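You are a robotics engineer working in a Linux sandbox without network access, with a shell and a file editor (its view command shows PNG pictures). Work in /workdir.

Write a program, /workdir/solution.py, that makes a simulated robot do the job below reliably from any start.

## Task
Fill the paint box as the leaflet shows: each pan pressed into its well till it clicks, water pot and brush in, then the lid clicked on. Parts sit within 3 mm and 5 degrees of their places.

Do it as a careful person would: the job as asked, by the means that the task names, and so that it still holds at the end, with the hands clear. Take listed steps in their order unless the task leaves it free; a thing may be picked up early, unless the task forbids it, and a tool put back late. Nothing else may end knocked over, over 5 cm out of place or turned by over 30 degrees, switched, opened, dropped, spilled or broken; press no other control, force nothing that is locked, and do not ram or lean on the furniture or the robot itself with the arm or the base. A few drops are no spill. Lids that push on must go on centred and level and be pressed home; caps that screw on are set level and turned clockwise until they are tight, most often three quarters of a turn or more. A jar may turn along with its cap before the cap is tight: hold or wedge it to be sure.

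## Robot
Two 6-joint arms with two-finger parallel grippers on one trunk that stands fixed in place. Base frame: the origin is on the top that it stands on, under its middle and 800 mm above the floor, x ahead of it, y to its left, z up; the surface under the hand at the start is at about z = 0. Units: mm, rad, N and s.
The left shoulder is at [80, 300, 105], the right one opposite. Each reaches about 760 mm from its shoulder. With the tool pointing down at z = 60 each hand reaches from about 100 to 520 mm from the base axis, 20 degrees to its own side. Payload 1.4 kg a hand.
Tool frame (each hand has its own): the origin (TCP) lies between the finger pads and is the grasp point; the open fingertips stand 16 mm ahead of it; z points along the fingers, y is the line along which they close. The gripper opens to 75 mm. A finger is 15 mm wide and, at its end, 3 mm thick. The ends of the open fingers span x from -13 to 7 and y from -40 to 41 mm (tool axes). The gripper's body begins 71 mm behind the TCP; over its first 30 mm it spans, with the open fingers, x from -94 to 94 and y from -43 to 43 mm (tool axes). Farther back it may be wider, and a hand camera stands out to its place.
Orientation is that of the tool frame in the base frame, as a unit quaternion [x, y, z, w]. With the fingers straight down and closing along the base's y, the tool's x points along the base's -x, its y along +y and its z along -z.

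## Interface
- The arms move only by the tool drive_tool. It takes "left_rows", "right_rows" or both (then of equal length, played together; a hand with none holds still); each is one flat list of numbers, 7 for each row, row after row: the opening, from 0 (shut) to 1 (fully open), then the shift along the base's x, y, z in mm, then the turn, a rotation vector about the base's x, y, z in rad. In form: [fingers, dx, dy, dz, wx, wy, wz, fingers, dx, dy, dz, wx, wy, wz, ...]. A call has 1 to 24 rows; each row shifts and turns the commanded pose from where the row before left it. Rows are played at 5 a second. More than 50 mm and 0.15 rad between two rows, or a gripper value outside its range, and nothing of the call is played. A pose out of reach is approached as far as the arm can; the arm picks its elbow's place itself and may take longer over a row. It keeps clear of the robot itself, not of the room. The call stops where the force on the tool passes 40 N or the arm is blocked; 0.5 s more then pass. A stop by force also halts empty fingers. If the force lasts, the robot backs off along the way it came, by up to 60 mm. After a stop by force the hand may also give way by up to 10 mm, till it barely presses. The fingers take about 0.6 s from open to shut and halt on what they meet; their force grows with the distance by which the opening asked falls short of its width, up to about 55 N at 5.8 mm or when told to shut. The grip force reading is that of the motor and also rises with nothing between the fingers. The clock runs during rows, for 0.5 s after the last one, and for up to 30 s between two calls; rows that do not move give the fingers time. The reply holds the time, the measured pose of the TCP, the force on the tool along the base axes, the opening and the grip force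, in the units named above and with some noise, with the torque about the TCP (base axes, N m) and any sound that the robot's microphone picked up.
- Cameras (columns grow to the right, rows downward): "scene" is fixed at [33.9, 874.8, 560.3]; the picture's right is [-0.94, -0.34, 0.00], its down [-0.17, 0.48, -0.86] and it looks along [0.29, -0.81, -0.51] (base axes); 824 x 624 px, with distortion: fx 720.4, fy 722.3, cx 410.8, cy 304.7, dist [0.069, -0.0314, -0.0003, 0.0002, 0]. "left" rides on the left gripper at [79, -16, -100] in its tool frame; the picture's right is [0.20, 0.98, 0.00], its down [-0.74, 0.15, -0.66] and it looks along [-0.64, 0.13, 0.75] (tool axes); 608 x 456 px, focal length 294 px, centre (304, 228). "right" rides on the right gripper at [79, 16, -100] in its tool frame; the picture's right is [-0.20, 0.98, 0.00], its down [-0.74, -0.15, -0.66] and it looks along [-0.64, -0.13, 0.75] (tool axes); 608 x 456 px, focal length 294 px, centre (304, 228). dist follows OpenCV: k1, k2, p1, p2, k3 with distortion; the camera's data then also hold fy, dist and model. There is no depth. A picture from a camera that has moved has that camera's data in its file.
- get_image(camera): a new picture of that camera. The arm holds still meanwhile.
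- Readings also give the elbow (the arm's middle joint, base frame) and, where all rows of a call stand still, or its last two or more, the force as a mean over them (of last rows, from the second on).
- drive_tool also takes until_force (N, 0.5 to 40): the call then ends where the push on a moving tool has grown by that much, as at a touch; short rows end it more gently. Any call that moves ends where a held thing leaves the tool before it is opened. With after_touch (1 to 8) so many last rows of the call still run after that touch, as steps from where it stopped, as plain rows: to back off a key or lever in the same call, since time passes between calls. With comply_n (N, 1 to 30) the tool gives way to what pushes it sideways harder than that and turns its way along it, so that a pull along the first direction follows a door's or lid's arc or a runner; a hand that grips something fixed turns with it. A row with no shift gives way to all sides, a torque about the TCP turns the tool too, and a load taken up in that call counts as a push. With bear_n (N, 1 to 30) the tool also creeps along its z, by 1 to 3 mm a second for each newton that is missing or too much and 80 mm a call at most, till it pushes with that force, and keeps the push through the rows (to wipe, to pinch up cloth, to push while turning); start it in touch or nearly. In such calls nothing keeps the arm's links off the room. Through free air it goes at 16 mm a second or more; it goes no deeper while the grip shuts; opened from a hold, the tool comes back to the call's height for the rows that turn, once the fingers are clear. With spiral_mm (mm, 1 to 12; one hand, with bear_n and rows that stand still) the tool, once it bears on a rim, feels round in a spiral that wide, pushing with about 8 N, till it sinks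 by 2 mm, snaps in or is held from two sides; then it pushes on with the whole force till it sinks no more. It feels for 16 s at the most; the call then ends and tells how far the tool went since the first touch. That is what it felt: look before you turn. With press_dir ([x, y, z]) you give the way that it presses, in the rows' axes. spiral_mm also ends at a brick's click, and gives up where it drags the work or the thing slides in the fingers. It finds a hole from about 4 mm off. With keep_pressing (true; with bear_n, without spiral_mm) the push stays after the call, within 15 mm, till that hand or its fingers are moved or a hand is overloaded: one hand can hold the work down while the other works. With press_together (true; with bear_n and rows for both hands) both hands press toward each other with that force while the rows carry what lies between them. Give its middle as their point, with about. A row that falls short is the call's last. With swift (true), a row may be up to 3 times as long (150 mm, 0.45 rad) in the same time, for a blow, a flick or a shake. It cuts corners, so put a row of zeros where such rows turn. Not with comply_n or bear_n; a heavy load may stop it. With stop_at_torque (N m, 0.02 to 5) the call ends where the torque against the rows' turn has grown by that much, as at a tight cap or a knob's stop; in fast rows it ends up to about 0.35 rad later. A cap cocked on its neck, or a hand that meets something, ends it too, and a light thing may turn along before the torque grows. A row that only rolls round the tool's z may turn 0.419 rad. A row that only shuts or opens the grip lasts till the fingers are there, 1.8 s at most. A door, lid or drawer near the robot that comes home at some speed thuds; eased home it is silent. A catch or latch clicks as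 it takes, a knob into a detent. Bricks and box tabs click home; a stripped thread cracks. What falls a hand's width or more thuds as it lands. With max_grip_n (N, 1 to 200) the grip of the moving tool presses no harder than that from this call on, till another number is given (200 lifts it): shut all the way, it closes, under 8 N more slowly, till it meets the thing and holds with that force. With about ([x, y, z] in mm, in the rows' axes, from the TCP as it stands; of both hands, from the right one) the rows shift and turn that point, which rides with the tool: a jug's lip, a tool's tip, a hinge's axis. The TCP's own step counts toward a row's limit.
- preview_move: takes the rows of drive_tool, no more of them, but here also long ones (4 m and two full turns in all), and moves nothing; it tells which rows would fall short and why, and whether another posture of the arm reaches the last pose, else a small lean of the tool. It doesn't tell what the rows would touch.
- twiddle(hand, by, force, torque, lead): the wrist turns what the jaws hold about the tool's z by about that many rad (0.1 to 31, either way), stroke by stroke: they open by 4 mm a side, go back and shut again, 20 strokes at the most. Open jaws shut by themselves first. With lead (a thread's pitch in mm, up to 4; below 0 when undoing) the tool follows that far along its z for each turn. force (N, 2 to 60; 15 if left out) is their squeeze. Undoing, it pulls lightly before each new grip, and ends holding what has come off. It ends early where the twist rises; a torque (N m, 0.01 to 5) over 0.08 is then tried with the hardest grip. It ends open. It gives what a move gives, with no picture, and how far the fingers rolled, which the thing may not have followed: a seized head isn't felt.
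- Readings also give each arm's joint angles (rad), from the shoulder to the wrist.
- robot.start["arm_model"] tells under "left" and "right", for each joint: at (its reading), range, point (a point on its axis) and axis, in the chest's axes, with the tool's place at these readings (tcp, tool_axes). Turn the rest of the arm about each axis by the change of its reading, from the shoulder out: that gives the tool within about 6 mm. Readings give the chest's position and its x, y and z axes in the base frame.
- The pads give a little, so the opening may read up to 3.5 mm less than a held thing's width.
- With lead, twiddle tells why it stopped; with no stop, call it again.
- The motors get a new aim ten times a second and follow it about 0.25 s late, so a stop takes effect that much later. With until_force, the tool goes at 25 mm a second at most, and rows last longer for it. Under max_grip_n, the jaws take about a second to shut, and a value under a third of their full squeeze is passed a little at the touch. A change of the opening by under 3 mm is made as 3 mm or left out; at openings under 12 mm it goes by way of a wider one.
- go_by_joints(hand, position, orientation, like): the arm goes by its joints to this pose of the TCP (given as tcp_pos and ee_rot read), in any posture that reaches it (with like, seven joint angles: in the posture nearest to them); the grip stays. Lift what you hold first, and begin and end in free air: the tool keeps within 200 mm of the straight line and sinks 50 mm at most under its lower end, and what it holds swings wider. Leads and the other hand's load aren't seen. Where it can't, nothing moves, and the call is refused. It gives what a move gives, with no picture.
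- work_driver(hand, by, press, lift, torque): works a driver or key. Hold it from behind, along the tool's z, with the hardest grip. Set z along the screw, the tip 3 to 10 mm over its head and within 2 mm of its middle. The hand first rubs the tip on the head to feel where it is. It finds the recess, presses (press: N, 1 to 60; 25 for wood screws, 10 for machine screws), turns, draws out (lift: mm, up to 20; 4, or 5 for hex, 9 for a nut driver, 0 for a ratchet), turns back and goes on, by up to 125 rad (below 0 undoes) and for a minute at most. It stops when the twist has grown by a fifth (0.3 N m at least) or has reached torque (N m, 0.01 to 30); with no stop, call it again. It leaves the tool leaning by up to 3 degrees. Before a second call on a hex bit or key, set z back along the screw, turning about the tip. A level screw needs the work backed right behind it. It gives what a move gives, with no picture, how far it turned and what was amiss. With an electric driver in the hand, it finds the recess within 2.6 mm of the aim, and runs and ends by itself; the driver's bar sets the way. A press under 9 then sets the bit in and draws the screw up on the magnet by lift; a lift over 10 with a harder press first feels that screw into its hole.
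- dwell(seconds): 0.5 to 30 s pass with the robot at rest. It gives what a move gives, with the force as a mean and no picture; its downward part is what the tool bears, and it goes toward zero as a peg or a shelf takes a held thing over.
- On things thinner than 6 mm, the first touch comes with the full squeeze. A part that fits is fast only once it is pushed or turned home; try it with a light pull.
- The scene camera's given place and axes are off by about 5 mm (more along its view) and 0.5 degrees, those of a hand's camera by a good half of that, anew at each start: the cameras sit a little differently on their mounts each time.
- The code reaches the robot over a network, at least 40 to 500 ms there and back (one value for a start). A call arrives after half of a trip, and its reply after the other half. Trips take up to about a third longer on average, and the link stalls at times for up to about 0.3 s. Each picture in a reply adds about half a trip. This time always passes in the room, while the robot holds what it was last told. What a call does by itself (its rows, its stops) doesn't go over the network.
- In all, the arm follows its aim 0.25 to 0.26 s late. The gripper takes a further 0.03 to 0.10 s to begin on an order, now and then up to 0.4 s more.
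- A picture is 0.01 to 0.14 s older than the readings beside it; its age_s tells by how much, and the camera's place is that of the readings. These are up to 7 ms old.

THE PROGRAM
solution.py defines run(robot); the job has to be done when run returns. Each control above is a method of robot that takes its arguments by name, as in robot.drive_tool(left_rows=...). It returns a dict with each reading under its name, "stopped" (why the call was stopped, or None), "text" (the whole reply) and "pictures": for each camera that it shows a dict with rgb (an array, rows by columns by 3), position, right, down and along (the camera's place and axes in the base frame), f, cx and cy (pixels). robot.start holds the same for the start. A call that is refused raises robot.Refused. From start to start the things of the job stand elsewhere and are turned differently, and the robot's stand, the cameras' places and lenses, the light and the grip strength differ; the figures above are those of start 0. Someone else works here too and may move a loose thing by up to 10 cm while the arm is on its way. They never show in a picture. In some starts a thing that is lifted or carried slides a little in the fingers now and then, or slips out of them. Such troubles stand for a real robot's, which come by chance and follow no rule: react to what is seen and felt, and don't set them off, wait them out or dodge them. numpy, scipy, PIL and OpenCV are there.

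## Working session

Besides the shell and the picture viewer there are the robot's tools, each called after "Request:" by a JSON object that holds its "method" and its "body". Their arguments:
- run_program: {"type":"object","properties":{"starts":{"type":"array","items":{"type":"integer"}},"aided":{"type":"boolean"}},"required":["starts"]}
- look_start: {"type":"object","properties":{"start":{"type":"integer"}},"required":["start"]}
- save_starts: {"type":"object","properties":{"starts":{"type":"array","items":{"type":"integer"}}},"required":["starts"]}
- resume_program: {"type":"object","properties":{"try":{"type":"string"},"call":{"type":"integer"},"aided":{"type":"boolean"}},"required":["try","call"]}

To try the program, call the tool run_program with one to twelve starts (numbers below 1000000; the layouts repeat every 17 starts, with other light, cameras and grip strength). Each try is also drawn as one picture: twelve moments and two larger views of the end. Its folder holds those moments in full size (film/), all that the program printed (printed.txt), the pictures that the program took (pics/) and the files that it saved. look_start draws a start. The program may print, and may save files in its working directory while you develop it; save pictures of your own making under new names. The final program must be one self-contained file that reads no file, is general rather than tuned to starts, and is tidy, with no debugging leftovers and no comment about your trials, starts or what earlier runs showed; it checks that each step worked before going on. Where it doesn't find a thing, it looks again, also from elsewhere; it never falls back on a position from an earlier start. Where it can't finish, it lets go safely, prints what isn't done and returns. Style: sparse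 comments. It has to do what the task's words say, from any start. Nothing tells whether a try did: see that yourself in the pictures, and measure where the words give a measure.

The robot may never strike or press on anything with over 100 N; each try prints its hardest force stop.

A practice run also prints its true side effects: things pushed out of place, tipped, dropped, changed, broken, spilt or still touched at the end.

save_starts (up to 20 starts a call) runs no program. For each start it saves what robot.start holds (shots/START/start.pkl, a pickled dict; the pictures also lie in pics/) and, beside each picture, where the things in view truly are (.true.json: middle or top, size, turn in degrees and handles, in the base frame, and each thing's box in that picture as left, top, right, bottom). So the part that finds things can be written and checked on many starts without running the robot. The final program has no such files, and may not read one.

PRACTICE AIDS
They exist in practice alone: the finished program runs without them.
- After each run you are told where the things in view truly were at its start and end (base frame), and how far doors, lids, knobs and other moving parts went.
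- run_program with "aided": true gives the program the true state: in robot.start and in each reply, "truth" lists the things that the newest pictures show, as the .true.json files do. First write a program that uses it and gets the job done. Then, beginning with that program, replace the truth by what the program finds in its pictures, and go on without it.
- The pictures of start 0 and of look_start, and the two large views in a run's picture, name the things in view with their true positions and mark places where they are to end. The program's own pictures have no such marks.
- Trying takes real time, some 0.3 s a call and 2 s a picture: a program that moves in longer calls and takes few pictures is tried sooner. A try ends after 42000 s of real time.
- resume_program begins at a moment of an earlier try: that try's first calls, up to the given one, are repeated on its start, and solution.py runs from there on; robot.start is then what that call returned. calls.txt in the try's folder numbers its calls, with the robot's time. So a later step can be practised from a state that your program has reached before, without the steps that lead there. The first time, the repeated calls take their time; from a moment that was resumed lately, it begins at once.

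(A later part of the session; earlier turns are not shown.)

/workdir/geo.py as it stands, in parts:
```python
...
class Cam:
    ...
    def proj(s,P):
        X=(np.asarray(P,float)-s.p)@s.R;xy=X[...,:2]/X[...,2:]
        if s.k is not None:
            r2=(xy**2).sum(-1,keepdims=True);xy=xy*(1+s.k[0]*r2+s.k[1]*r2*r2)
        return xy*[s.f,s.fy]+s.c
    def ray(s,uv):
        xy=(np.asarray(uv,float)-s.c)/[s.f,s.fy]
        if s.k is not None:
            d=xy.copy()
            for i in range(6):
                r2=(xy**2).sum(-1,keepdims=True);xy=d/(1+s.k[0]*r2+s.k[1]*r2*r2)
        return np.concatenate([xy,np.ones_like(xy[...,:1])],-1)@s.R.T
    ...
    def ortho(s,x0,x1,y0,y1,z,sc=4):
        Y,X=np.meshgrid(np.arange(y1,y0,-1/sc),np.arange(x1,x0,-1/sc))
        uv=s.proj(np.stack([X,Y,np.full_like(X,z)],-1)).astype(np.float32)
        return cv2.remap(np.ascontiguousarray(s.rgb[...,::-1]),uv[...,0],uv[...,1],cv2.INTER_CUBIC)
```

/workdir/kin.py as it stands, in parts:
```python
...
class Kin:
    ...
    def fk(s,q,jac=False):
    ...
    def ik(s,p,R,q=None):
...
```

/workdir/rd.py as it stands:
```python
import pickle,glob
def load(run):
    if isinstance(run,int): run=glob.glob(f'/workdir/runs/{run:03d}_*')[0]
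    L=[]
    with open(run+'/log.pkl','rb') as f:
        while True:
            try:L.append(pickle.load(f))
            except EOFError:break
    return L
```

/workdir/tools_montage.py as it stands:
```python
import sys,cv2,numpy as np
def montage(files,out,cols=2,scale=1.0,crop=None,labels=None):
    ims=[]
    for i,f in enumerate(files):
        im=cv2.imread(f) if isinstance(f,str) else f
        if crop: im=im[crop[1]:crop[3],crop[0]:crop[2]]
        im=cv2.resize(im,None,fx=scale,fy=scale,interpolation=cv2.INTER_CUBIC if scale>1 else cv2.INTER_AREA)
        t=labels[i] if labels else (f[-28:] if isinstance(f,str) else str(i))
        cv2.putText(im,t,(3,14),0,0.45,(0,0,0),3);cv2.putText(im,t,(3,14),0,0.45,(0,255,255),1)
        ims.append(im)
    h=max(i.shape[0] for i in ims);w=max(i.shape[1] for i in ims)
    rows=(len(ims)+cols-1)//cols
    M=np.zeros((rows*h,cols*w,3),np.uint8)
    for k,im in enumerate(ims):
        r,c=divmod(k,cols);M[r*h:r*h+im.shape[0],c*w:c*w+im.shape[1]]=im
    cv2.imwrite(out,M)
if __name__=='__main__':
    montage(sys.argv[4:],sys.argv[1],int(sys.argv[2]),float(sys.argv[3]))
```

View /workdir/tmp/m.png

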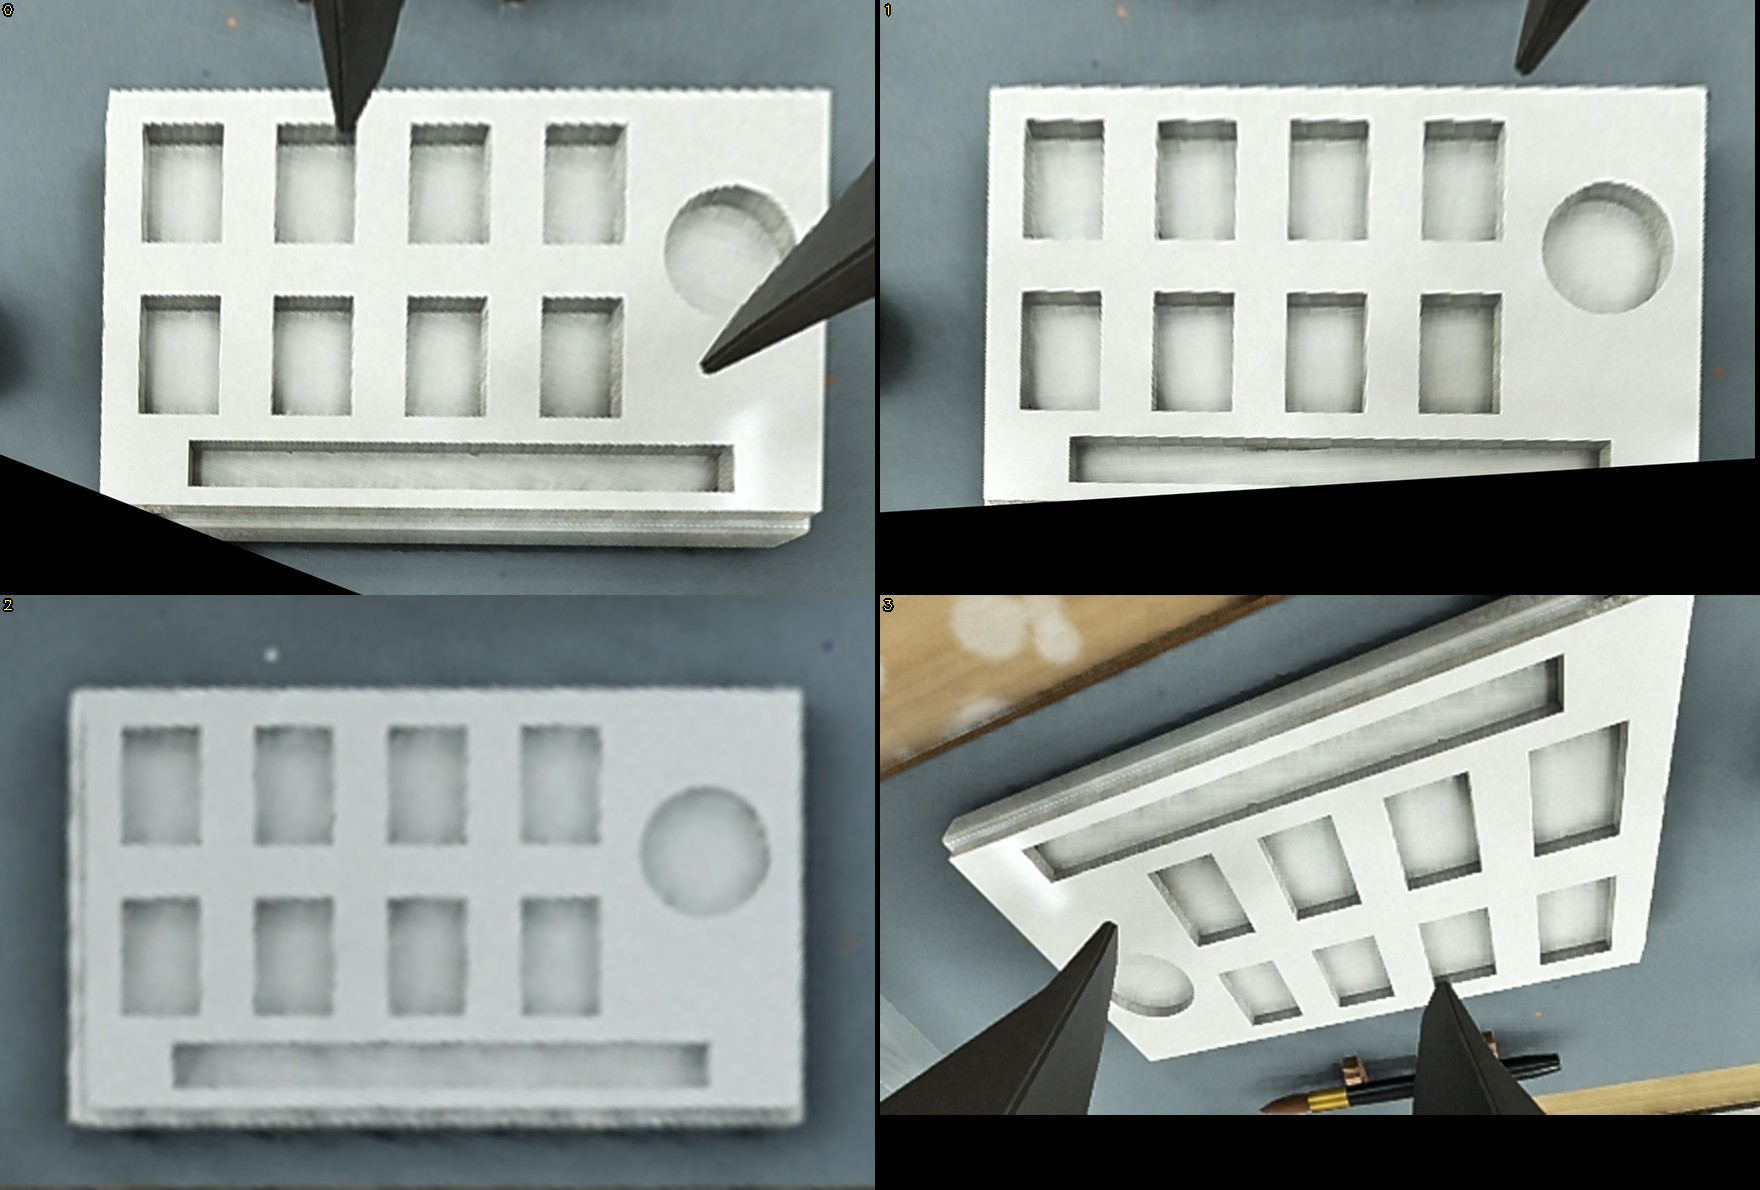

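```bash
cd /workdir; cat > boxfit0.py <<'E'
from geo import *
from scipy.ndimage import map_coordinates
G0=dict(L=102.5,W=60,wl=16.8,ww=11.3,y0=80.7,x0=32,x1=-17,px=13.3,py=-74.6,pr=18.5,gx=-48,gy=0.9,gl=76.5,gw=6.3)
def rect(cx,cy,a,b,sg,n=4.):
    P=[];N=[]
    for ax,s in((0,1),(0,-1),(1,1),(1,-1)):
        h=(b,a)[ax];m=max(2,int(round(2*(h-1.5)/n))) if not isinstance(n,tuple) else n[ax]
        for t in np.linspace(-1,1,m)*(h-1.8):
            P.append([cx+s*a,cy+t,0] if ax==0 else [cx+t,cy+s*b,0]);N.append(np.eye(3)[ax]*s*sg)
    return P,N
def model(g):
    P=[];N=[];I=[]
    def add(pn,i):P.extend(pn[0]);N.extend(pn[1]);I.extend([i]*len(pn[0]))
    for r,x in enumerate((g['x0'],g['x1'])):
        for c in range(4):add(rect(x,g['y0']-38*c,g['wl'],g['ww'],1,(6,9)),r*4+c)
    a=np.arange(28)*2*np.pi/28;n=np.c_[np.cos(a),np.sin(a),0*a]
    add((n*g['pr']+[g['px'],g['py'],0],n),8)
    add(rect(g['gx'],g['gy'],g['gw'],g['gl'],1,(30,3)),9)
    add(rect(0,0,g['W'],g['L'],-1,(45,28)),10)
    return np.array(P),np.array(N),np.array(I)
def template(g,sc):
    Y,X=np.meshgrid(np.arange(120,-120,-1/sc),np.arange(78,-78,-1/sc))
    T=np.where((abs(X)<g['W'])&(abs(Y)<g['L']),1.,.3)
    for x in(g['x0'],g['x1']):
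        for c in range(4):T[(abs(X-x)<g['wl'])&(abs(Y-g['y0']+38*c)<g['ww'])]=.7
    T[np.hypot(X-g['px'],Y-g['py'])<g['pr']]=.75;T[(abs(X-g['gx'])<g['gw'])&(abs(Y-g['gy'])<g['gl'])]=.7
    return T.astype(np.float32)
def edges(gray,cam,P,N,rng):
    uv=cam.proj(P);t=cam.proj(P+np.cross(N,[0,0,1.])*.5)-uv;t/=np.linalg.norm(t,axis=1)[:,None]
    n=np.c_[-t[:,1],t[:,0]];n*=np.sign(((cam.proj(P+N*.5)-uv)*n).sum(1))[:,None]
    s=np.arange(-rng-2,rng+2.01,.5)
    Q=uv[:,None,None]+n[:,None,None]*s[None,:,None,None]+t[:,None,None]*np.array([-1.5,0,1.5])[None,None,:,None]
    pr=map_coordinates(gray,[Q[...,1],Q[...,0]],order=1,cval=np.nan).mean(2)
    g=(pr[:,3:-1]-pr[:,1:-3])
    s2=s[2:-2];top=np.nanpercentile(gray,92)
    sc=np.nan_to_num(np.minimum(g,.12*top)+.1*g)*(pr[:,4:]>.75*top)*(pr[:,:-4]>.28*top)*np.exp(-.5*(s2/rng/.9)**2)
    k=np.clip(sc.argmax(1),1,len(s2)-2);i=np.arange(len(k))
    for _ in range(2):k=np.clip(k+(g[i,k+1]>g[i,k])*1-(g[i,k-1]>g[i,k])*1,1,len(s2)-2)
    a,b,c=g[i,k-1],g[i,k],g[i,k+1]
    d=s2[k]+.5*np.clip(.5*(a-c)/np.minimum(a-2*b+c,-1e-6),-1,1)
    ok=(sc.max(1)>.02*top)&np.isfinite(d)&np.isfinite(pr).all(1)
    return uv+n*np.nan_to_num(d)[:,None],n,ok
def fit(cam,B,g=G0):
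    gray=cv2.GaussianBlur(cam.rgb.astype(np.float32).min(2),(0,0),.7)
    o=cam.ortho(B[0]-118,B[0]+118,B[1]-160,B[1]+160,B[2],1).astype(np.float32).min(2);valid=o>45
    hp=lambda a,v:(a-cv2.GaussianBlur(a*v,(0,0),8)/np.maximum(cv2.GaussianBlur(v*1.,(0,0),8),1e-3))*v
    o=hp(o,valid).astype(np.float32);T=template(g,1);T=hp(T,np.ones_like(T)).astype(np.float32);best=(-1e9,)
    for a in range(-8,9,2):
      for s in(.92,1,1.08):
        Tr=cv2.warpAffine(T,cv2.getRotationMatrix2D((120,78),a,s),T.shape[::-1])
        m=cv2.matchTemplate(o,Tr,cv2.TM_CCORR)/s;_,v,_,l=cv2.minMaxLoc(m)
        if v>best[0]:best=(v,a,s,l)
    _,a,s,l=best;Bs=B+[40-l[1],40-l[0],0];Rz=Rot.from_euler('z',-a,degrees=True).as_matrix()
    c=Cam();c.__dict__.update(cam.__dict__);c.R=Rz@cam.R;c.p=B+Rz@(cam.p-Bs)/s
    P,N,I=model(g);P=P+B
    for rng in(9,7,5,4,3,2,2):
        q,n,ok=edges(gray,c,P,N,rng)
        for it in range(4):
            r=((c.proj(P)-q)*n).sum(1);J=[]
            for j in range(6):
                d=np.zeros(6);d[j]=1e-4;c2=moved(c,d,B);J.append((((c2.proj(P)-q)*n).sum(1)-r)/1e-4)
            J=np.array(J).T;w=ok/(1+(r/(rng*.25))**2)**2
            d=-np.linalg.solve(J.T@(J*w[:,None])+np.diag([.01]*3+[100]*3),J.T@(w*r));c=moved(c,d,B)
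    r=((c.proj(P)-q)*n).sum(1);inl=ok&(abs(r)<1)
    return c,q,n,inl,r
def moved(c,d,B):
    c2=Cam();c2.__dict__.update(c.__dict__);Rd=Rot.from_rotvec(d[3:]).as_matrix();c2.R=Rd@c.R;c2.p=B+Rd@(c.p-B)+d[:3];return c2
E
cat > t1.py <<'E'
from rd import load
from boxfit0 import *
import pickle,sys
np.set_printoptions(precision=1,suppress=True,linewidth=200)
out=[]
for run,B in (('runs/004_start2',np.array([235,0,28.])),('runs/004_start7',np.array([285,-50,28.]))):
    L=load(run);last=None
    for i,(n,k,r) in enumerate(L):
        if 'left_tcp_pos' in r:last=r
        if n=='get_image':
            h=k['camera'];cam=Cam(r['pictures'][h]);c,q,nn,inl,res=fit(cam,B)
            out.append(dict(run=run,i=i,h=h,B=B,cam=cam,c=c,q=q,n=nn,inl=inl,r=last))
            if i%4==0:print(run[-1],h,i,inl.sum(),'%.2f'%res[inl].std(),c.p-cam.p,np.degrees(Rot.from_matrix(c.R@cam.R.T).as_rotvec()))
pickle.dump(out,open('tmp/fits.pkl','wb'))
E
time python3 t1.py
```

```text
2 left 16 384 0.35 [-0.3  3.2 -0.9] [-0.  -0.7  1. ]
2 left 20 300 0.28 [ 0.9  2.2 -0.6] [-0.   0.2  1.4]
2 left 36 223 0.30 [-7.5  4.9 -2.8] [ 0.2 -2.1  0.8]
2 left 44 223 0.39 [-8.7  2.6 -3.1] [ 0.4 -3.   1. ]
2 left 52 307 0.34 [-3.2  2.8 -1.9] [ 0.2 -0.7  0.8]
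2 left 68 173 0.37 [-8.2  2.1 -1.7] [ 0.8 -3.2  0.9]
2 left 72 206 0.35 [-12.4   1.8  -4.8] [ 0.3 -3.8  0.7]
2 left 88 320 0.34 [-8.   0.1 -2.9] [ 0.7 -2.3  1.1]
2 right 112 327 0.39 [ 1.5 -2.  -5.2] [-1.7  0.8 -1.4]
2 right 116 328 0.30 [  0.1 -10.   -1.9] [-2.1  2.9 -1.4]
2 right 132 361 0.28 [-0.6 -2.   2.9] [-1.7  2.4 -1.4]
2 right 140 335 0.32 [-1.5 -2.5  3.7] [-2.2  1.9 -1.9]
2 right 148 400 0.36 [-2.1 -3.8  2.4] [-2.7  2.  -1.4]
2 right 164 346 0.36 [ 0.9 -3.4  2.4] [-2.7  1.7 -2. ]
2 right 168 356 0.31 [ 1.2 -0.3  2.1] [-1.7  2.  -1.9]
2 right 184 367 0.31 [-0.1 -3.3 -0.8] [-1.9  2.  -1.1]
7 left 16 324 0.34 [-15.3  -0.3  -0.5] [-1.4 -3.1 -1.4]
7 left 20 256 0.29 [-7.7  0.8 -1.7] [-1.5 -2.1 -0.8]
7 left 36 222 0.34 [-7.9  0.4 -0.4] [-1.6 -2.6 -0.4]
7 left 44 432 0.36 [-13.4  -1.4  -1.8] [-0.9 -2.4 -1.3]
7 left 52 281 0.34 [-7.9  0.5 -0.7] [-1.2 -2.5 -0.7]
7 left 68 328 0.33 [-11.   -0.1  -2.1] [-1.1 -2.6 -0.8]
7 left 72 389 0.36 [-11.   -0.8  -2.2] [-0.8 -2.4 -1. ]
7 left 88 296 0.32 [-16.2  -1.3  -2.5] [-1.1 -3.1 -1.2]
7 right 112 264 0.32 [-9.3  4.1 -5.1] [-0.5 -4.   1.4]
7 right 116 328 0.25 [-3.1  4.9 -3.6] [ 0.5 -2.7  2.3]
7 right 132 353 0.37 [-6.1  9.1 -1.3] [ 0.2 -3.2  1.6]
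7 right 140 389 0.38 [-8.   4.8 -4.2] [-0.3 -2.8  1.8]
7 right 148 324 0.35 [-5.7  7.1 -1.2] [-0.1 -3.5  1.1]
7 right 164 226 0.38 [-10.6   6.2  -4.4] [-0.7 -4.1  1.5]
7 right 168 296 0.30 [-7.9  4.5 -3.5] [-0.6 -3.6  0.8]
7 right 184 295 0.31 [-5.9  9.4  0.1] [-0.1 -3.4  1.6]
real	0m16.089s
user	0m15.726s
sys	0m0.528s
```

```bash
cd /workdir; cat > t2.py <<'E'
from rd import load
from boxfit0 import *
from kin import *
from scipy.optimize import least_squares
import pickle
np.set_printoptions(precision=1,suppress=True,linewidth=200)
F=pickle.load(open('tmp/fits.pkl','rb'))
keys=list(G0);g=dict(G0)
# alternate: geometry by Schur complement
for it in range(3):
    H=np.zeros((len(keys),)*2);b=np.zeros(len(keys));P0=model(g)[0]
    dP=[(model({**g,k:g[k]+1e-3})[0]-P0)/1e-3 for k in keys]
    for f in F:
        c=f['c'];m=f['inl'];P=P0+f['B'];res=lambda c,P:((c.proj(P)-f['q'])*f['n']).sum(1)[m]
        for _ in range(2):
            r=res(c,P);Jc=np.array([(res(moved(c,np.eye(6)[j]*1e-4,f['B']),P)-r)/1e-4 for j in range(6)]).T
            c=moved(c,-np.linalg.lstsq(Jc,r,rcond=None)[0],f['B'])
        f['c']=c;r=res(c,P)
        Jg=np.array([(res(c,P+d*1e-3)-r)/1e-3 for d in dP]).T
        Jg-=Jc@np.linalg.lstsq(Jc,Jg,rcond=None)[0];H+=Jg.T@Jg;b+=Jg.T@r
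    d=-np.linalg.solve(H+1e-3*np.eye(len(keys)),b)
    for k,v in zip(keys,d):g[k]+=v
print({k:round(float(v),2) for k,v in g.items()},r.std())
pickle.dump(F,open('tmp/fits2.pkl','wb'))
for run in('runs/004_start2','runs/004_start7'):
  L=load(run);st=L[0][2]
  for h in('left','right'):
    K=Kin(st['arm_model'][h],np.array(st['chest position']));S=[f for f in F if f['run']==run and f['h']==h]
    r0=S[0]['r'];p=np.array(r0[h+'_tcp_pos']);
    Ms=[]
    for f in S:
        R=Rot.from_quat(f['r'][h+'_ee_rot']).as_matrix();Ms.append(np.r_[R.T@(f['cam'].p-f['r'][h+'_tcp_pos']),Rot.from_matrix(R.T@f['cam'].R).as_rotvec()])
    M=np.mean(Ms,0);print(run,h,'mount',np.round(M,4).tolist(),np.std(Ms,0)*[1,1,1,57,57,57])
    Rm=Rot.from_rotvec(M[3:]).as_matrix()
    rows=[]
    for f in S:
        Rt=f['cam'].R@Rm.T;pt=f['cam'].p-Rt@M[:3];q0=np.array(f['r'][h+'_joint angles'])[K.k]
        q,_=K.ik(pt,Rt,q0)
        Rt2=f['c'].R@Rm.T;pt2=f['c'].p-Rt2@M[:3];q2,_=K.ik(pt2,Rt2,q)
        j=f['i']-2
        while h+'_tcp_pos' not in L[j][2]:j-=1
        dq=q0-np.array(L[j][2][h+'_joint angles'])[K.k]
        rows.append(np.r_[q,q2-q,dq,pt2-pt]);f['qr']=q;f['qt']=q2
    rows=np.array(rows);print(' dq mean',rows[:,6:12].mean(0)*1000,'std',rows[:,6:12].std(0)*1000,'tcp err',rows[:,18:].mean(0),rows[:,18:].std(0))
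    if run[-1]=='2' and h=='left':
        for x in rows:print(np.round(x[:6]*100).astype(int),np.round(x[6:12]*1000).astype(int),np.round(x[12:18]*1000).astype(int),x[18:])
pickle.dump(F,open('tmp/fits2.pkl','wb'))
E
time python3 t2.py
```

```text
{'L': 102.05, 'W': 59.34, 'wl': 16.99, 'ww': 11.46, 'y0': 80.18, 'x0': 32.6, 'x1': -16.37, 'px': 13.63, 'py': -74.85, 'pr': 18.51, 'gx': -47.37, 'gy': 0.26, 'gl': 76.86, 'gw': 6.6} 0.23624953831793047
runs/004_start2 left mount [78.5756, -16.2601, -99.1235, -0.5991, -0.488, 1.3021] [0.6 1.  0.7 0.3 0.3 0.3]
 dq mean [ 0.1 -7.9  9.6  4.7 15.3 16.1] std [5.  7.5 7.6 6.9 6.3 4.4] tcp err [-0.1  3.8 -0.1] [1.4 1.3 1. ]
[113  17 171 105 170  53] [-5 -5 10  7 10 10] [1079 -211  349 -347  134  489] [ 1.1  5.  -1.3]
[ 92  36 139 134 162  79] [  3 -14  13   2  23  18] [-211  188 -317  286  -71  260] [-0.1  3.8  1. ]
[109  12 170 112 185  90] [ 0 -5  5 17 11 15] [ 167 -236  303 -206  214  108] [-0.9  5.1 -0.1]
[110  11 170 107 185  92] [-1 -8 10 13 16 15] [ 19  15 -20 -66  -2  10] [ 0.   5.8 -0.3]
[110  11 170 112 188  92] [-1 -6  6 14 13 16] [ 17   1 -39  28  21   7] [-0.1  5.   0.2]
[ 98  33 150 135 154  67] [-5 -7  9 -1 13 15] [-106  220 -197  229 -330 -234] [ 1.9  3.  -0.2]
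[ 91  36 147 126 164  94] [ -1 -14  14   6  10  11] [-72  27 -28 -79  88 258] [-1.3  4.7  1.2]
[ 95  34 135 133 156 -10] [-8  4 -4  6  8 18] [   44   -20  -125    61   -77 -1024] [ 2.2  2.3 -0.3]
[ 96  34 134 134 157 -11] [-6  5 -7  9  8 16] [16 -2  4 25 -2 -3] [1.8 2.  0.3]
[ 95  34 134 135 156 -12] [-1  2 -3  6  8 15] [ -5   0   0 -15  -5  -7] [0.3 1.5 0.1]
[104  50 128 131 155 -46] [-5 -6 14 -9 12 25] [  70  154  -26  -46   -5 -328] [ 1.5  2.9 -1. ]
[110  16 156 100 156  -3] [-6 -4  7  4  7  8] [  59 -330  267 -298    5  414] [ 1.4  3.9 -1.1]
[ 98  16 157 126 182 107] [  6 -12  10  10  13  14] [-124    0   18  251  266 1089] [-2.7  3.8  0.9]
[ 97  16 157 126 184 111] [  2 -16  15   9  17  19] [12 16  0  0  0 30] [-1.6  5.4  0.9]
[ 99  15 159 125 181 107] [  1 -14  13  10  17  20] [ 12  14   0  -4 -32 -19] [-1.   5.5  0.7]
[105  26 157 116 194 112] [  0 -14  18   9  11  15] [  83  110   -7 -117  106   54] [-1.7  6.3 -0.1]
[ 88  26 156 117 171  74] [  6 -18  16   2  26  24] [-165    2  -14    3 -209 -363] [-1.3  3.9  1.5]
[112  24 166  93 162  14] [-5 -2  8  5 14 14] [ 237  -19   96 -235 -100 -611] [ 1.8  4.3 -1.7]
[112  24 167  90 160  13] [-2  1  3  9 19 14] [  0   0   7 -43 -26  -3] [ 1.9  4.1 -1.4]
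[111  23 167  95 160  11] [ 0 -4  8  3 10 11] [ -7   0   0  58   0 -22] [-0.   3.1 -1. ]
[ 96  19 155 102 158  -1] [ 8 -2 -2 11 24 19] [-161  -41 -124   55  -13 -112] [-1.   2.1  0.9]
[ 95  42 117 140 162  40] [  1 -18  25 -12  11  11] [ -12  236 -377  385   40  393] [-0.7  2.6  0.2]
[112  18 172  92 179  55] [-3 -4  9 12 13 10] [ 174 -246  550 -466  164  153] [ 0.5  5.7 -1.4]
[112  18 174  94 180  58] [ 1 -4  8  9 13 11] [ 0  0 -2 65  9 26] [-0.6  4.2 -1. ]
[113  18 172  92 181  57] [ 3 -4  9  9 16 11] [ -6   0 -22  -4  -2   9] [-0.7  4.3 -1.4]
[ 80  30 157 121 167  93] [  3 -20  15   1  23  16] [-327  119 -152  309 -136  356] [-0.6  4.2  2.2]
[ 99   9 171  98 176  47] [-4 -9 10  7  8 15] [ 191 -208  145 -211   86 -438] [-0.2  4.6 -0.4]
[ 90  27 143 127 169  57] [ 12 -23  25 -10  29  21] [ -88  180 -288  271  -65   77] [-2.1  2.8  1.1]
[ 90  27 143 127 170  58] [ 12 -26  30 -10  26  20] [-13   0   0   0  15  11] [-3.2  3.1  0.8]
[ 90  27 140 131 169  59] [  5 -15  14   3  27  23] [ 5  0 -9 14 -8  0] [-0.9  4.1  1.2]
[ 98  17 172  94 145 -34] [-7  0  1  8 10 16] [  87 -115  311 -373 -234 -918] [ 1.5  3.8 -0.8]
[107  12 175 103 181  79] [-3 -7  7 11 13 10] [  82  -54   37   87  358 1112] [ 0.3  5.2 -0.2]
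[104  30 144 127 161  27] [ 5 -4  7  2 23 23] [ -24  181 -316  234 -194 -496] [ 0.   1.9 -0.3]
[103  32 144 127 162  28] [ 4 -5  7  3 19 19] [ 2  3 17  2  4 30] [-0.4  2.3  0. ]
[104  32 142 130 160  26] [-1 -1  6  2 21 21] [  1  -7   9  12 -18 -19] [ 1.6  2.8 -1.1]
[106  32 146 123 147 -65] [-5 -2  9 -6  7 22] [  17    0   30  -47 -134 -909] [ 1.4  2.2 -1.4]
runs/004_start2 right mount [78.7327, 16.7752, -99.951, -0.5145, -0.632, 1.6889] [0.6 0.8 0.7 0.2 0.4 0.3]
 dq mean [-22.9  14.6  -0.8  33.1 -19.4   2.5] std [4.2 3.  6.1 6.6 3.3 4.9] tcp err [-0.5 -8.8 -4.3] [1.1 2.3 1.6]
runs/004_start7 left mount [78.8509, -16.5668, -99.3464, -0.601, -0.4884, 1.3045] [0.4 0.8 0.3 0.2 0.3 0.4]
 dq mean [ 28.4 -37.3  50.  -44.8  26.    9.1] std [ 8.5 10.4 21.3 21.8  6.4  6.4] tcp err [-6.7 -4.   2.5] [2.4 1.7 1.2]
runs/004_start7 right mount [78.4001, 16.1975, -99.9648, -0.5166, -0.6338, 1.6896] [0.7 1.  0.7 0.3 0.4 0.4]
 dq mean [ 32.6 -21.5  26.7 -44.5  28.8  -5.1] std [ 7.4  7.7  9.5  8.2 10.4  9.3] tcp err [-1.5  7.1  0.2] [1.9 1.6 1.4]
real	0m1.672s
user	0m1.341s
sys	0m0.455s
```

```bash
cd /workdir; cat > t3.py <<'E'
from rd import load
from kin import *
from scipy.optimize import least_squares
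np.set_printoptions(precision=2,suppress=True,linewidth=200)
D=[]
for run in ['runs/004_start2','runs/004_start7']:
  L=load(run);st=L[0][2];N=pickle.load(open(run+'/notes.pkl','rb'))
  for i,h,qc in N:
        K=Kin(st['arm_model'][h],np.array(st['chest position']))
        r=L[i][2]
        if h+'_mean force' not in r or L[i][0]!='drive_tool':continue
        q=np.array(r[h+'_joint angles'])[K.k];q,_=K.ik(np.array(r[h+'_tcp_pos']),Rot.from_quat(r[h+'_ee_rot']).as_matrix(),q)
        _,_,J,_=K.fk(q,True);J[:3]/=1000
        D.append((q-qc,J,np.array(r[h+'_force']),np.array(r[h+'_wrist_torque']),run,h))
print(len(D))
def res(x,mode):
    out=[]
    for e,J,F,T,_,_ in D:
        tau=x[:6]*e
        if mode==0: w=np.linalg.solve(J@J.T+np.diag([x[6]**2]*3+[x[7]**2]*3),J@tau);f,t=w[:3],w[3:]
        if mode==1: f=np.linalg.solve(J[:3]@J[:3].T+x[6]**2*np.eye(3),J[:3]@tau);t=x[7]*np.linalg.solve(J.T,tau)[3:]
        out.append(np.r_[(f-F)/.5,(t-T)/.02])
    return np.array(out)
for m in(0,1):
    s=least_squares(lambda x:res(x,m).ravel(),[80,80,80,10,10,10,.02,.1],loss='soft_l1');print(m,s.x,res(s.x,m).std(0))
def resF(x):
    return np.array([np.linalg.solve(J@J.T+np.diag([x[6]**2]*3+[x[7]**2]*3),J@(x[:6]*e))[:3]-F for e,J,F,T,_,_ in D])
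s=least_squares(lambda x:resF(x).ravel(),[80,80,80,10,10,10,.02,.1],loss='soft_l1');print(s.x,resF(s.x).std(0),np.median(abs(resF(s.x)),0))
for (e,J,F,T,_,_),r in list(zip(D,resF(s.x)))[:10]:print(e*1000,F,r,T,np.linalg.solve(J.T,s.x[:6]*e)[3:])
E
python3 t3.py
```

```text
56
0 [ 30.62  20.11 102.05   1.02  10.67  15.41  -0.    17.35] [4.52 6.06 3.55 3.38 2.84 3.27]
1 [78.76 67.25 90.1  14.71 11.23 11.4   0.    0.01] [3.97 5.39 5.39 3.35 2.74 3.22]
[ 14.65  57.16  48.64 -28.99  -7.01  18.82  -0.09   0.01] [1.82 2.7  1.7 ] [0.75 1.22 1.11]
[ -6.63 -10.2   11.67  11.32   4.92  -9.52] [-0.6  4.5 -2. ] [ 0.04 -0.79 -0.43] [ 0.1  -0.04 -0.02] [-1.51 -0.6  -0.48]
[ -3.89  -7.22  10.4   -3.97 -11.14  -9.05] [-1.1  5.1 -2.2] [ 0.37 -2.28  1.29] [-0.09  0.06 -0.03] [-0.72 -0.38 -0.29]
[ -3.29   7.21 -14.32  -5.77  -0.42   5.33] [ 3.6 -3.4  1.4] [-1.53  0.19  1.09] [-0.05 -0.02  0.02] [1.28 0.89 0.12]
[ 9.09 -4.26 10.4   8.39 12.41  7.63] [-2.5  1.9 -1.6] [ 0.42 -0.12 -0.59] [0.08 0.   0.09] [-0.98 -0.74  0.11]
[ -5.07 -14.05   8.55   6.47   4.87 -10.36] [-1.6  4.6 -2.6] [ 0.34 -0.88  0.91] [ 0.08  0.02 -0.08] [-1.34 -0.69 -0.42]
[ -3.68 -11.55   5.39  15.78   7.15   9.57] [-1.9  2.6 -0.7] [ 0.36 -0.14 -1.4 ] [ 0.07 -0.02  0.1 ] [-1.28 -0.76 -0.03]
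[ -2.95   3.93 -10.3   10.7    4.92   6.81] [ 1.3 -4.2  1.7] [-0.45  2.08 -1.57] [0.08 0.02 0.11] [0.36 0.22 0.11]
[ 6.03 -2.03  2.14 -9.17 -2.51  8.87] [-1.2 -0.6  0. ] [0.34 0.86 0.65] [-0.06  0.    0.05] [ 0.15 -0.03  0.18]
[ 1.9   1.5  15.44 -6.42 -9.08 -6.32] [-0.8  2.  -2.9] [-0.01  0.02  1.52] [-0.08  0.   -0.06] [-0.49 -0.33 -0.16]
[ 5.55 13.75 11.27 12.42 12.37 -7.67] [-0.6 -1.4 -3. ] [ 1.19  1.09 -0.05] [ 0.1  -0.02 -0.02] [-0.42 -0.16 -0.27]
```

```bash
cd /workdir
python3 - <<'E'
import cv2
from tools_montage import montage
R='runs/003_start0/pics/'
ims=[cv2.imread(R+'058_left.png')[150:290,140:280],cv2.imread(R+'058_left.png')[180:320,330:470],cv2.imread(R+'011_left.png')[160:300,235:375],cv2.imread(R+'055_left.png')[160:300,235:375],cv2.imread('runs/004_start2/pics/003_left.png')[150:290,140:280],cv2.imread('runs/004_start2/pics/003_left.png')[180:320,330:470]]
ims=[((i/255.)**.6*255).astype('uint8') for i in ims]
montage(ims,'tmp/m.png',3,4)
E
```

```text
(no output)
```

View /workdir/tmp/m.png

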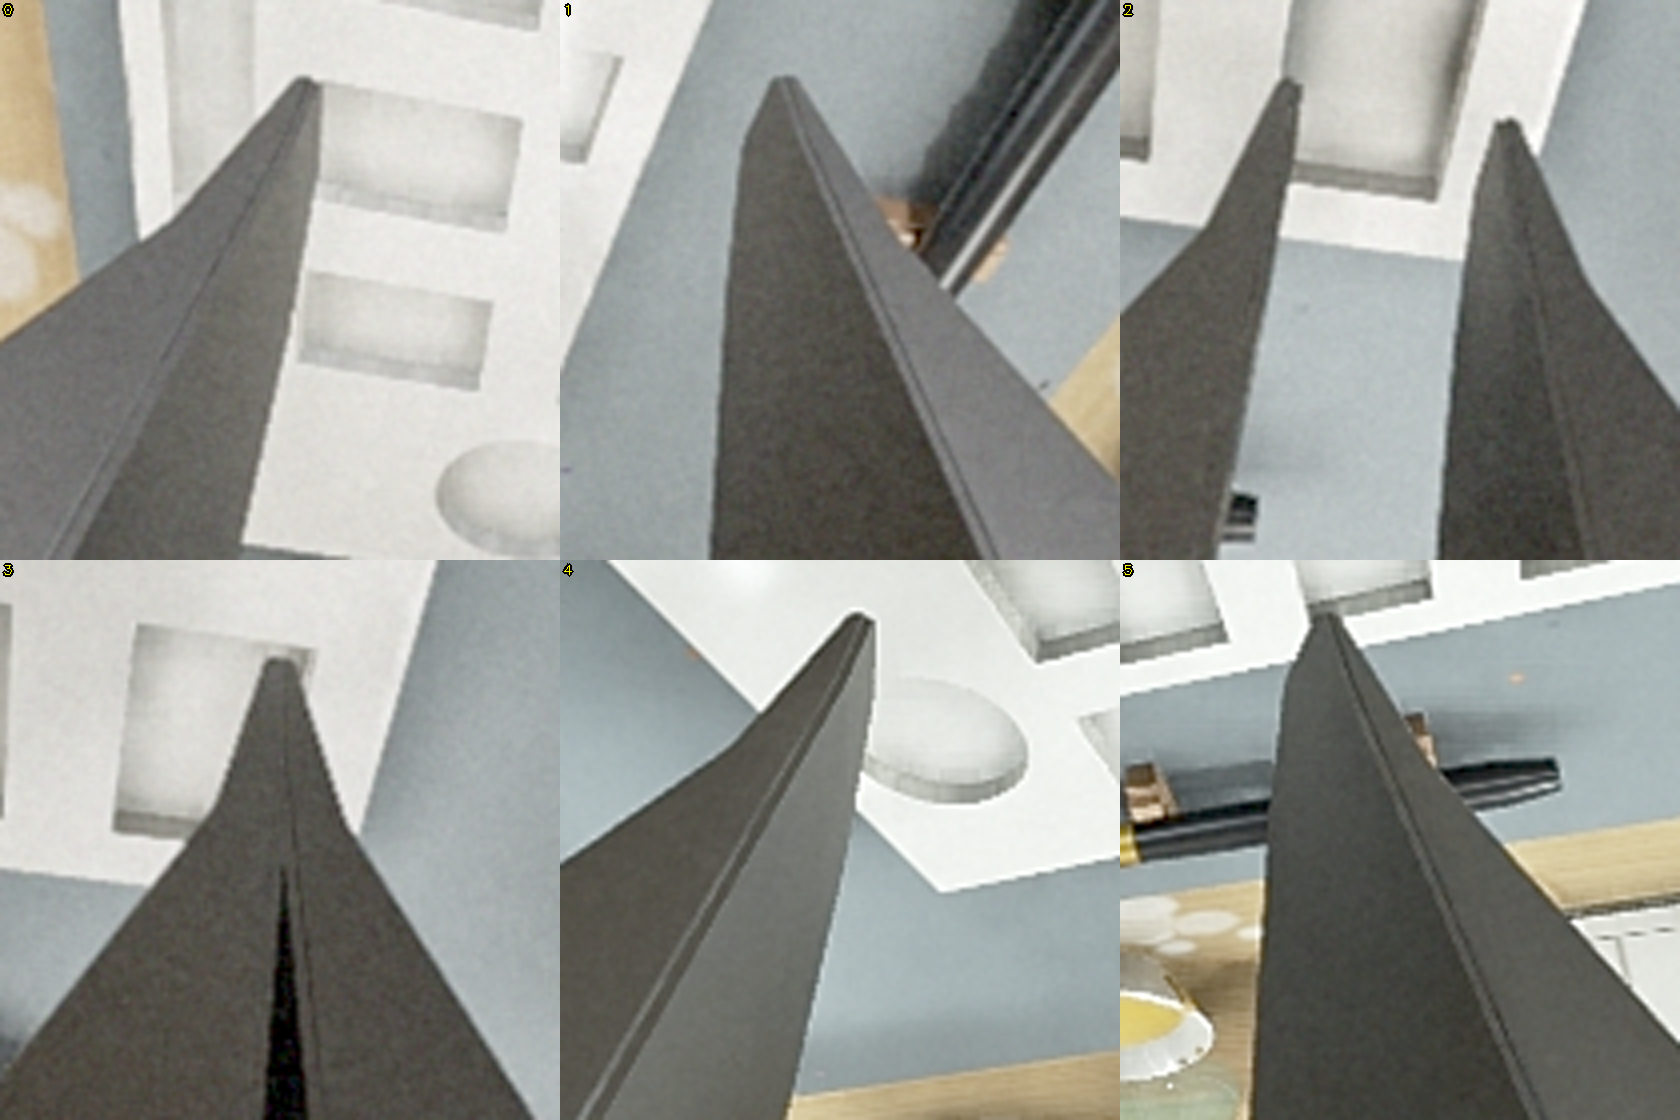

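```bash
cd /workdir; cat > t4.py <<'E'
from geo import *
from scipy.ndimage import map_coordinates
import pickle
np.set_printoptions(precision=2,suppress=True,linewidth=200)
def apex(rgb,uv):
    g=rgb.astype(np.float32).max(2);u,v=np.round(uv).astype(int)
    w=g[v-16:v+30,u-20:u+21];w=cv2.resize(w,None,fx=4,fy=4,interpolation=cv2.INTER_LINEAR)
    dark=np.percentile(w[110:],12);bg=np.median(w[:30]);m=(w<(dark+bg)/2).astype(np.uint8)
    n,l=cv2.connectedComponents(m);k=np.bincount(l[-1][l[-1]>0]).argmax();ys,xs=np.nonzero(l==k);t=ys.min()
    return np.array([u-20+(xs[ys<t+6].mean()+.5)/4-.5,v-16+t/4-.5]),dark,bg
for h in('left','right'):
  out=[]
  for s in range(17):
    st=pickle.load(open(f'shots/{s}/start.pkl','rb'));c=Cam(st['pictures'][h])
    R=Rot.from_quat(st[h+'_ee_rot']).as_matrix();c.p=R.T@(c.p-st[h+'_tcp_pos']);c.R=R.T@c.R
    T=np.array([[5,-38.5,14],[5,38.5,14]]);pr=c.proj(T)
    a=[apex(c.rgb,p) for p in pr];d=c.ray(np.array([x[0] for x in a]))
    # t0 d0 - t1 d1 = T0-T1
    t,res,*_=np.linalg.lstsq(np.c_[d[0],-d[1]],T[0]-T[1],rcond=None)
    mid=c.p+(t[0]*d[0]+t[1]*d[1])/2
    out.append(np.r_[mid,c.p,np.degrees(Rot.from_matrix(c.R).as_rotvec())]);print(h,s,a[0][0],a[1][0],mid,np.sqrt(res),c.p,st[h+'_finger_gap'],[int(x) for x in a[0][1:]+a[1][1:]])
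  print(np.median(out,0),np.std(out,0))
E
python3 t4.py
```

```text
left 0 [215.39 168.5 ] [385.83 198.75] [ 9.24 -1.84 11.95] [0.08] [ 78.89 -15.93 -99.2 ] 75.0 [29, 125, 32, 200]
left 1 [224.43 169.5 ] [387.16 198.5 ] [ 5.93  1.13 16.85] [0.07] [ 78.19 -16.13 -99.21] 75.0 [23, 104, 31, 190]
left 2 [213.83 162.5 ] [381.22 192.5 ] [ 9.28 -3.63 16.04] [0.18] [ 78.36 -16.19 -99.24] 74.9 [54, 143, 31, 196]
left 3 [219.35 174.25] [386.63 203.5 ] [ 5.88  0.28 12.6 ] [0.05] [ 78.39 -16.07 -98.76] 75.1 [25, 177, 27, 201]
left 4 [216.58 167.  ] [379.49 195.75] [ 6.57 -2.38 18.35] [0.07] [ 78.86 -15.78 -98.89] 75.1 [20, 121, 26, 196]
left 5 [218.44 171.  ] [383.4 199. ] [ 5.75 -0.74 15.63] [0.48] [ 77.96 -15.98 -98.97] 74.9 [39, 179, 39, 209]
left 6 [221.01 172.5 ] [384.67 187.5 ] [ 7.34 -0.52 18.43] [6.41] [ 78.66 -15.98 -99.39] 75.0 [26, 147, 38, 137]
left 7 [221.08 169.75] [382.64 198.  ] [ 5.51 -0.88 17.48] [0.05] [ 78.97 -16.39 -99.66] 74.9 [24, 125, 31, 202]
left 8 [220.37 177.  ] [389.22 205.5 ] [ 6.24  0.66 10.7 ] [0.44] [ 78.36 -16.29 -99.21] 75.2 [36, 185, 40, 214]
left 9 [217.79 165.  ] [387.57 195.75] [ 9.72 -1.18 12.98] [0.25] [ 78.29 -16.13 -99.38] 75.0 [40, 225, 45, 254]
left 10 [220.04 169.75] [389.89 200.75] [ 8.81  0.26 11.34] [0.41] [ 78.39 -16.23 -99.45] 74.9 [26, 118, 34, 184]
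left 11 [212.21 169.75] [381.74 199.75] [ 7.66 -3.55 12.43] [0.11] [ 78.56 -16.48 -99.07] 74.9 [49, 153, 44, 244]
left 12 [220.41 173.5 ] [387.35 203.25] [ 5.94 -0.41 12.73] [0.27] [ 78.16 -16.88 -99.06] 75.0 [27, 121, 35, 193]
left 13 [204.37 166.5 ] [382.63 197.75] [11.45 -5.44  7.77] [0.1] [ 78.19 -16.13 -99.4 ] 74.9 [30, 139, 36, 196]
left 14 [217.23 163.  ] [393.12 195.5 ] [13.46  0.16  9.13] [0.47] [ 78.96 -15.79 -99.32] 74.9 [28, 119, 39, 205]
left 15 [211.61 165.75] [378.93 195.25] [ 7.56 -3.98 15.47] [0.05] [ 78.19 -15.83 -98.97] 75.0 [58, 141, 36, 228]
left 16 [223.81 162.75] [393.56 192.  ] [11.99  1.52 13.88] [0.64] [ 78.89 -15.83 -99.32] 75.0 [22, 103, 30, 181]
[  7.56  -0.74  12.98  78.39 -16.13 -99.21 -34.32 -27.96  74.69] [2.35 1.92 3.05 0.32 0.28 0.22 0.09 0.06 0.05]
right 0 [218.37 198.5 ] [385.   168.75] [ 8.02 -1.41 13.37] [0.21] [  78.51   15.54 -100.03] 75.0 [32, 181, 23, 114]
right 1 [221.63 199.75] [389.72 170.75] [ 8.04  1.09 11.98] [0.03] [  78.95   16.39 -100.25] 75.0 [34, 191, 26, 141]
right 2 [217.75 201.5 ] [390.8  172.25] [9.69 1.02 8.43] [0.33] [  78.89   16.8  -100.11] 74.9 [33, 181, 19, 147]
right 3 [225.78 198.25] [391.79 168.75] [ 7.26  2.28 13.93] [0.05] [  79.08   16.   -100.19] 75.1 [26, 186, 22, 155]
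right 4 [221.74 193.5 ] [391.18 162.5 ] [10.76  1.48 13.55] [0.33] [ 78.83  15.98 -99.72] 75.1 [25, 180, 18, 112]
right 5 [223.12 200.25] [391.46 171.25] [ 8.06  1.46 12.16] [0.37] [ 79.18  16.17 -99.85] 74.9 [35, 147, 36, 123]
right 6 [214.59 204.  ] [378.11 174.5 ] [ 5.56 -4.36 13.49] [0.46] [ 78.74  15.68 -99.88] 75.0 [33, 196, 25, 120]
right 7 [224.53 197.75] [393.19 167.75] [ 8.32  2.74 12.85] [0.08] [ 78.55  16.39 -99.8 ] 74.9 [34, 178, 27, 140]
right 8 [225.07 195.5 ] [397.6  165.25] [11.07  3.9  10.74] [0.16] [  79.32   16.04 -100.25] 75.2 [30, 156, 43, 138]
right 9 [224.71 198.5 ] [385.78 171.  ] [ 4.84 -0.49 17.08] [0.36] [  78.72   15.65 -100.16] 75.0 [31, 180, 22, 86]
right 10 [225.05 203.5 ] [389.38 175.  ] [ 5.27  1.08 13.62] [0.02] [  79.19   16.2  -100.12] 74.9 [42, 224, 31, 168]
right 11 [218.59 198.25] [385.91 168.75] [ 8.26 -0.2  13.14] [0.01] [ 78.58  16.7  -99.79] 74.9 [34, 189, 25, 138]
right 12 [218.39 201.75] [387.98 170.75] [ 8.82  0.25 10.33] [0.59] [  79.12   16.54 -100.23] 75.0 [35, 182, 27, 137]
right 13 [223.29 193.25] [386.12 163.5 ] [ 8.6   1.   17.48] [0.24] [  79.23   16.54 -100.32] 74.9 [30, 142, 24, 132]
right 14 [221.16 199.5 ] [389.72 169.75] [ 7.97  0.74 11.67] [0.02] [  78.52   15.95 -100.31] 74.9 [36, 187, 27, 136]
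right 15 [221.  207.5] [388.6 177.5] [ 5.79 -0.27 10.19] [0.39] [  79.11   15.84 -100.02] 75.0 [29, 168, 21, 122]
right 16 [215.88 194.  ] [387.27 163.75] [11.65 -0.52 11.47] [0.08] [  78.69   16.1  -100.11] 75.0 [33, 203, 24, 123]
[   8.06    1.     12.85   78.89   16.1  -100.11  -29.54  -36.21   96.79] [1.93 1.77 2.22 0.27 0.36 0.19 0.06 0.06 0.06]
```

```bash
cd /workdir
cat > t5.py <<'E'
from geo import *
import pickle,json
from tools_montage import montage
names=['yellow','orange','red','pink','purple','blue','green','brown','little']
S={n:[] for n in names+['white','mat','wood']};tiles=[]
for s in range(17):
    st=pickle.load(open(f'shots/{s}/start.pkl','rb'))
    for cn in('scene','left'):
        c=Cam(st['pictures'][cn]);T=json.load(open(f'shots/{s}/pics/000_{cn}.true.json'))['things'];row={}
        for t in T:
            n=t['name'].split()[0]
            if n in names and 'box' in t:
                b=t['box'];u,v=(b[0]+b[2])//2,int(b[1]*.55+b[3]*.45) if cn=='scene' else int(b[1]*.45+b[3]*.55)
                if cn=='scene':u,v=np.round(c.proj(np.array(t['centre'])+[0,0,6])).astype(int)
                m=max(b[2]-b[0],b[3]-b[1])*3//4
                p=cv2.getRectSubPix(c.rgb,(2*m,2*m),(float(u),float(v)));row[n]=cv2.resize(p[...,::-1],(52,52),interpolation=cv2.INTER_AREA)
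                if 3<u<c.rgb.shape[1]-3 and 3<v<c.rgb.shape[0]-3:S[n].append(np.median(c.rgb[v-2:v+3,u-2:u+3].reshape(-1,3),0))
        tiles.append(np.vstack([row.get(n,np.zeros((52,52,3),np.uint8)) for n in names]))
cv2.imwrite('tmp/m.png',np.vstack([np.hstack(tiles[0::2]),np.hstack(tiles[1::2])]))
for n in names:
    a=np.array(S[n],np.uint8);h=cv2.cvtColor(a[None].astype(np.float32)/255,cv2.COLOR_RGB2HSV)[0];h[:,0]=np.where(h[:,0]>300,h[:,0]-360,h[:,0])
    print(n,np.median(a,0),'H',np.percentile(h[:,0],[10,50,90]).round(),'S',np.percentile(h[:,1],[10,50,90]).round(2),'V',np.percentile(h[:,2],[10,50,90]).round(2))
E
python3 t5.py
```

```text
yellow [221. 211. 115.] H [49. 56. 61.] S [0.3  0.47 0.6 ] V [0.52 0.87 0.98]
orange [216. 155.  97.] H [24. 28. 30.] S [0.4  0.53 0.75] V [0.62 0.85 0.92]
red [194.  79.  73.] H [ 0.  3. 33.] S [0.24 0.62 0.71] V [0.49 0.76 0.85]
pink [215.5 170.  188.5] H [-38. -23.  43.] S [0.15 0.22 0.31] V [0.62 0.85 0.95]
purple [122.5 108.  152.5] H [ 31. 264. 271.] S [0.14 0.33 0.55] V [0.42 0.61 0.75]
blue [ 54.   76.  166.5] H [223. 227. 228.] S [0.33 0.66 0.77] V [0.39 0.66 0.8 ]
green [ 98. 165.  95.] H [ 48. 118. 129.] S [0.2  0.42 0.53] V [0.44 0.67 0.77]
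brown [101.   73.   57.5] H [19. 22. 42.] S [0.19 0.36 0.6 ] V [0.19 0.4  0.64]
little [ 2. 22. 22.] H [167. 177. 184.] S [0.54 0.89 0.94] V [0.05 0.09 0.28]
```

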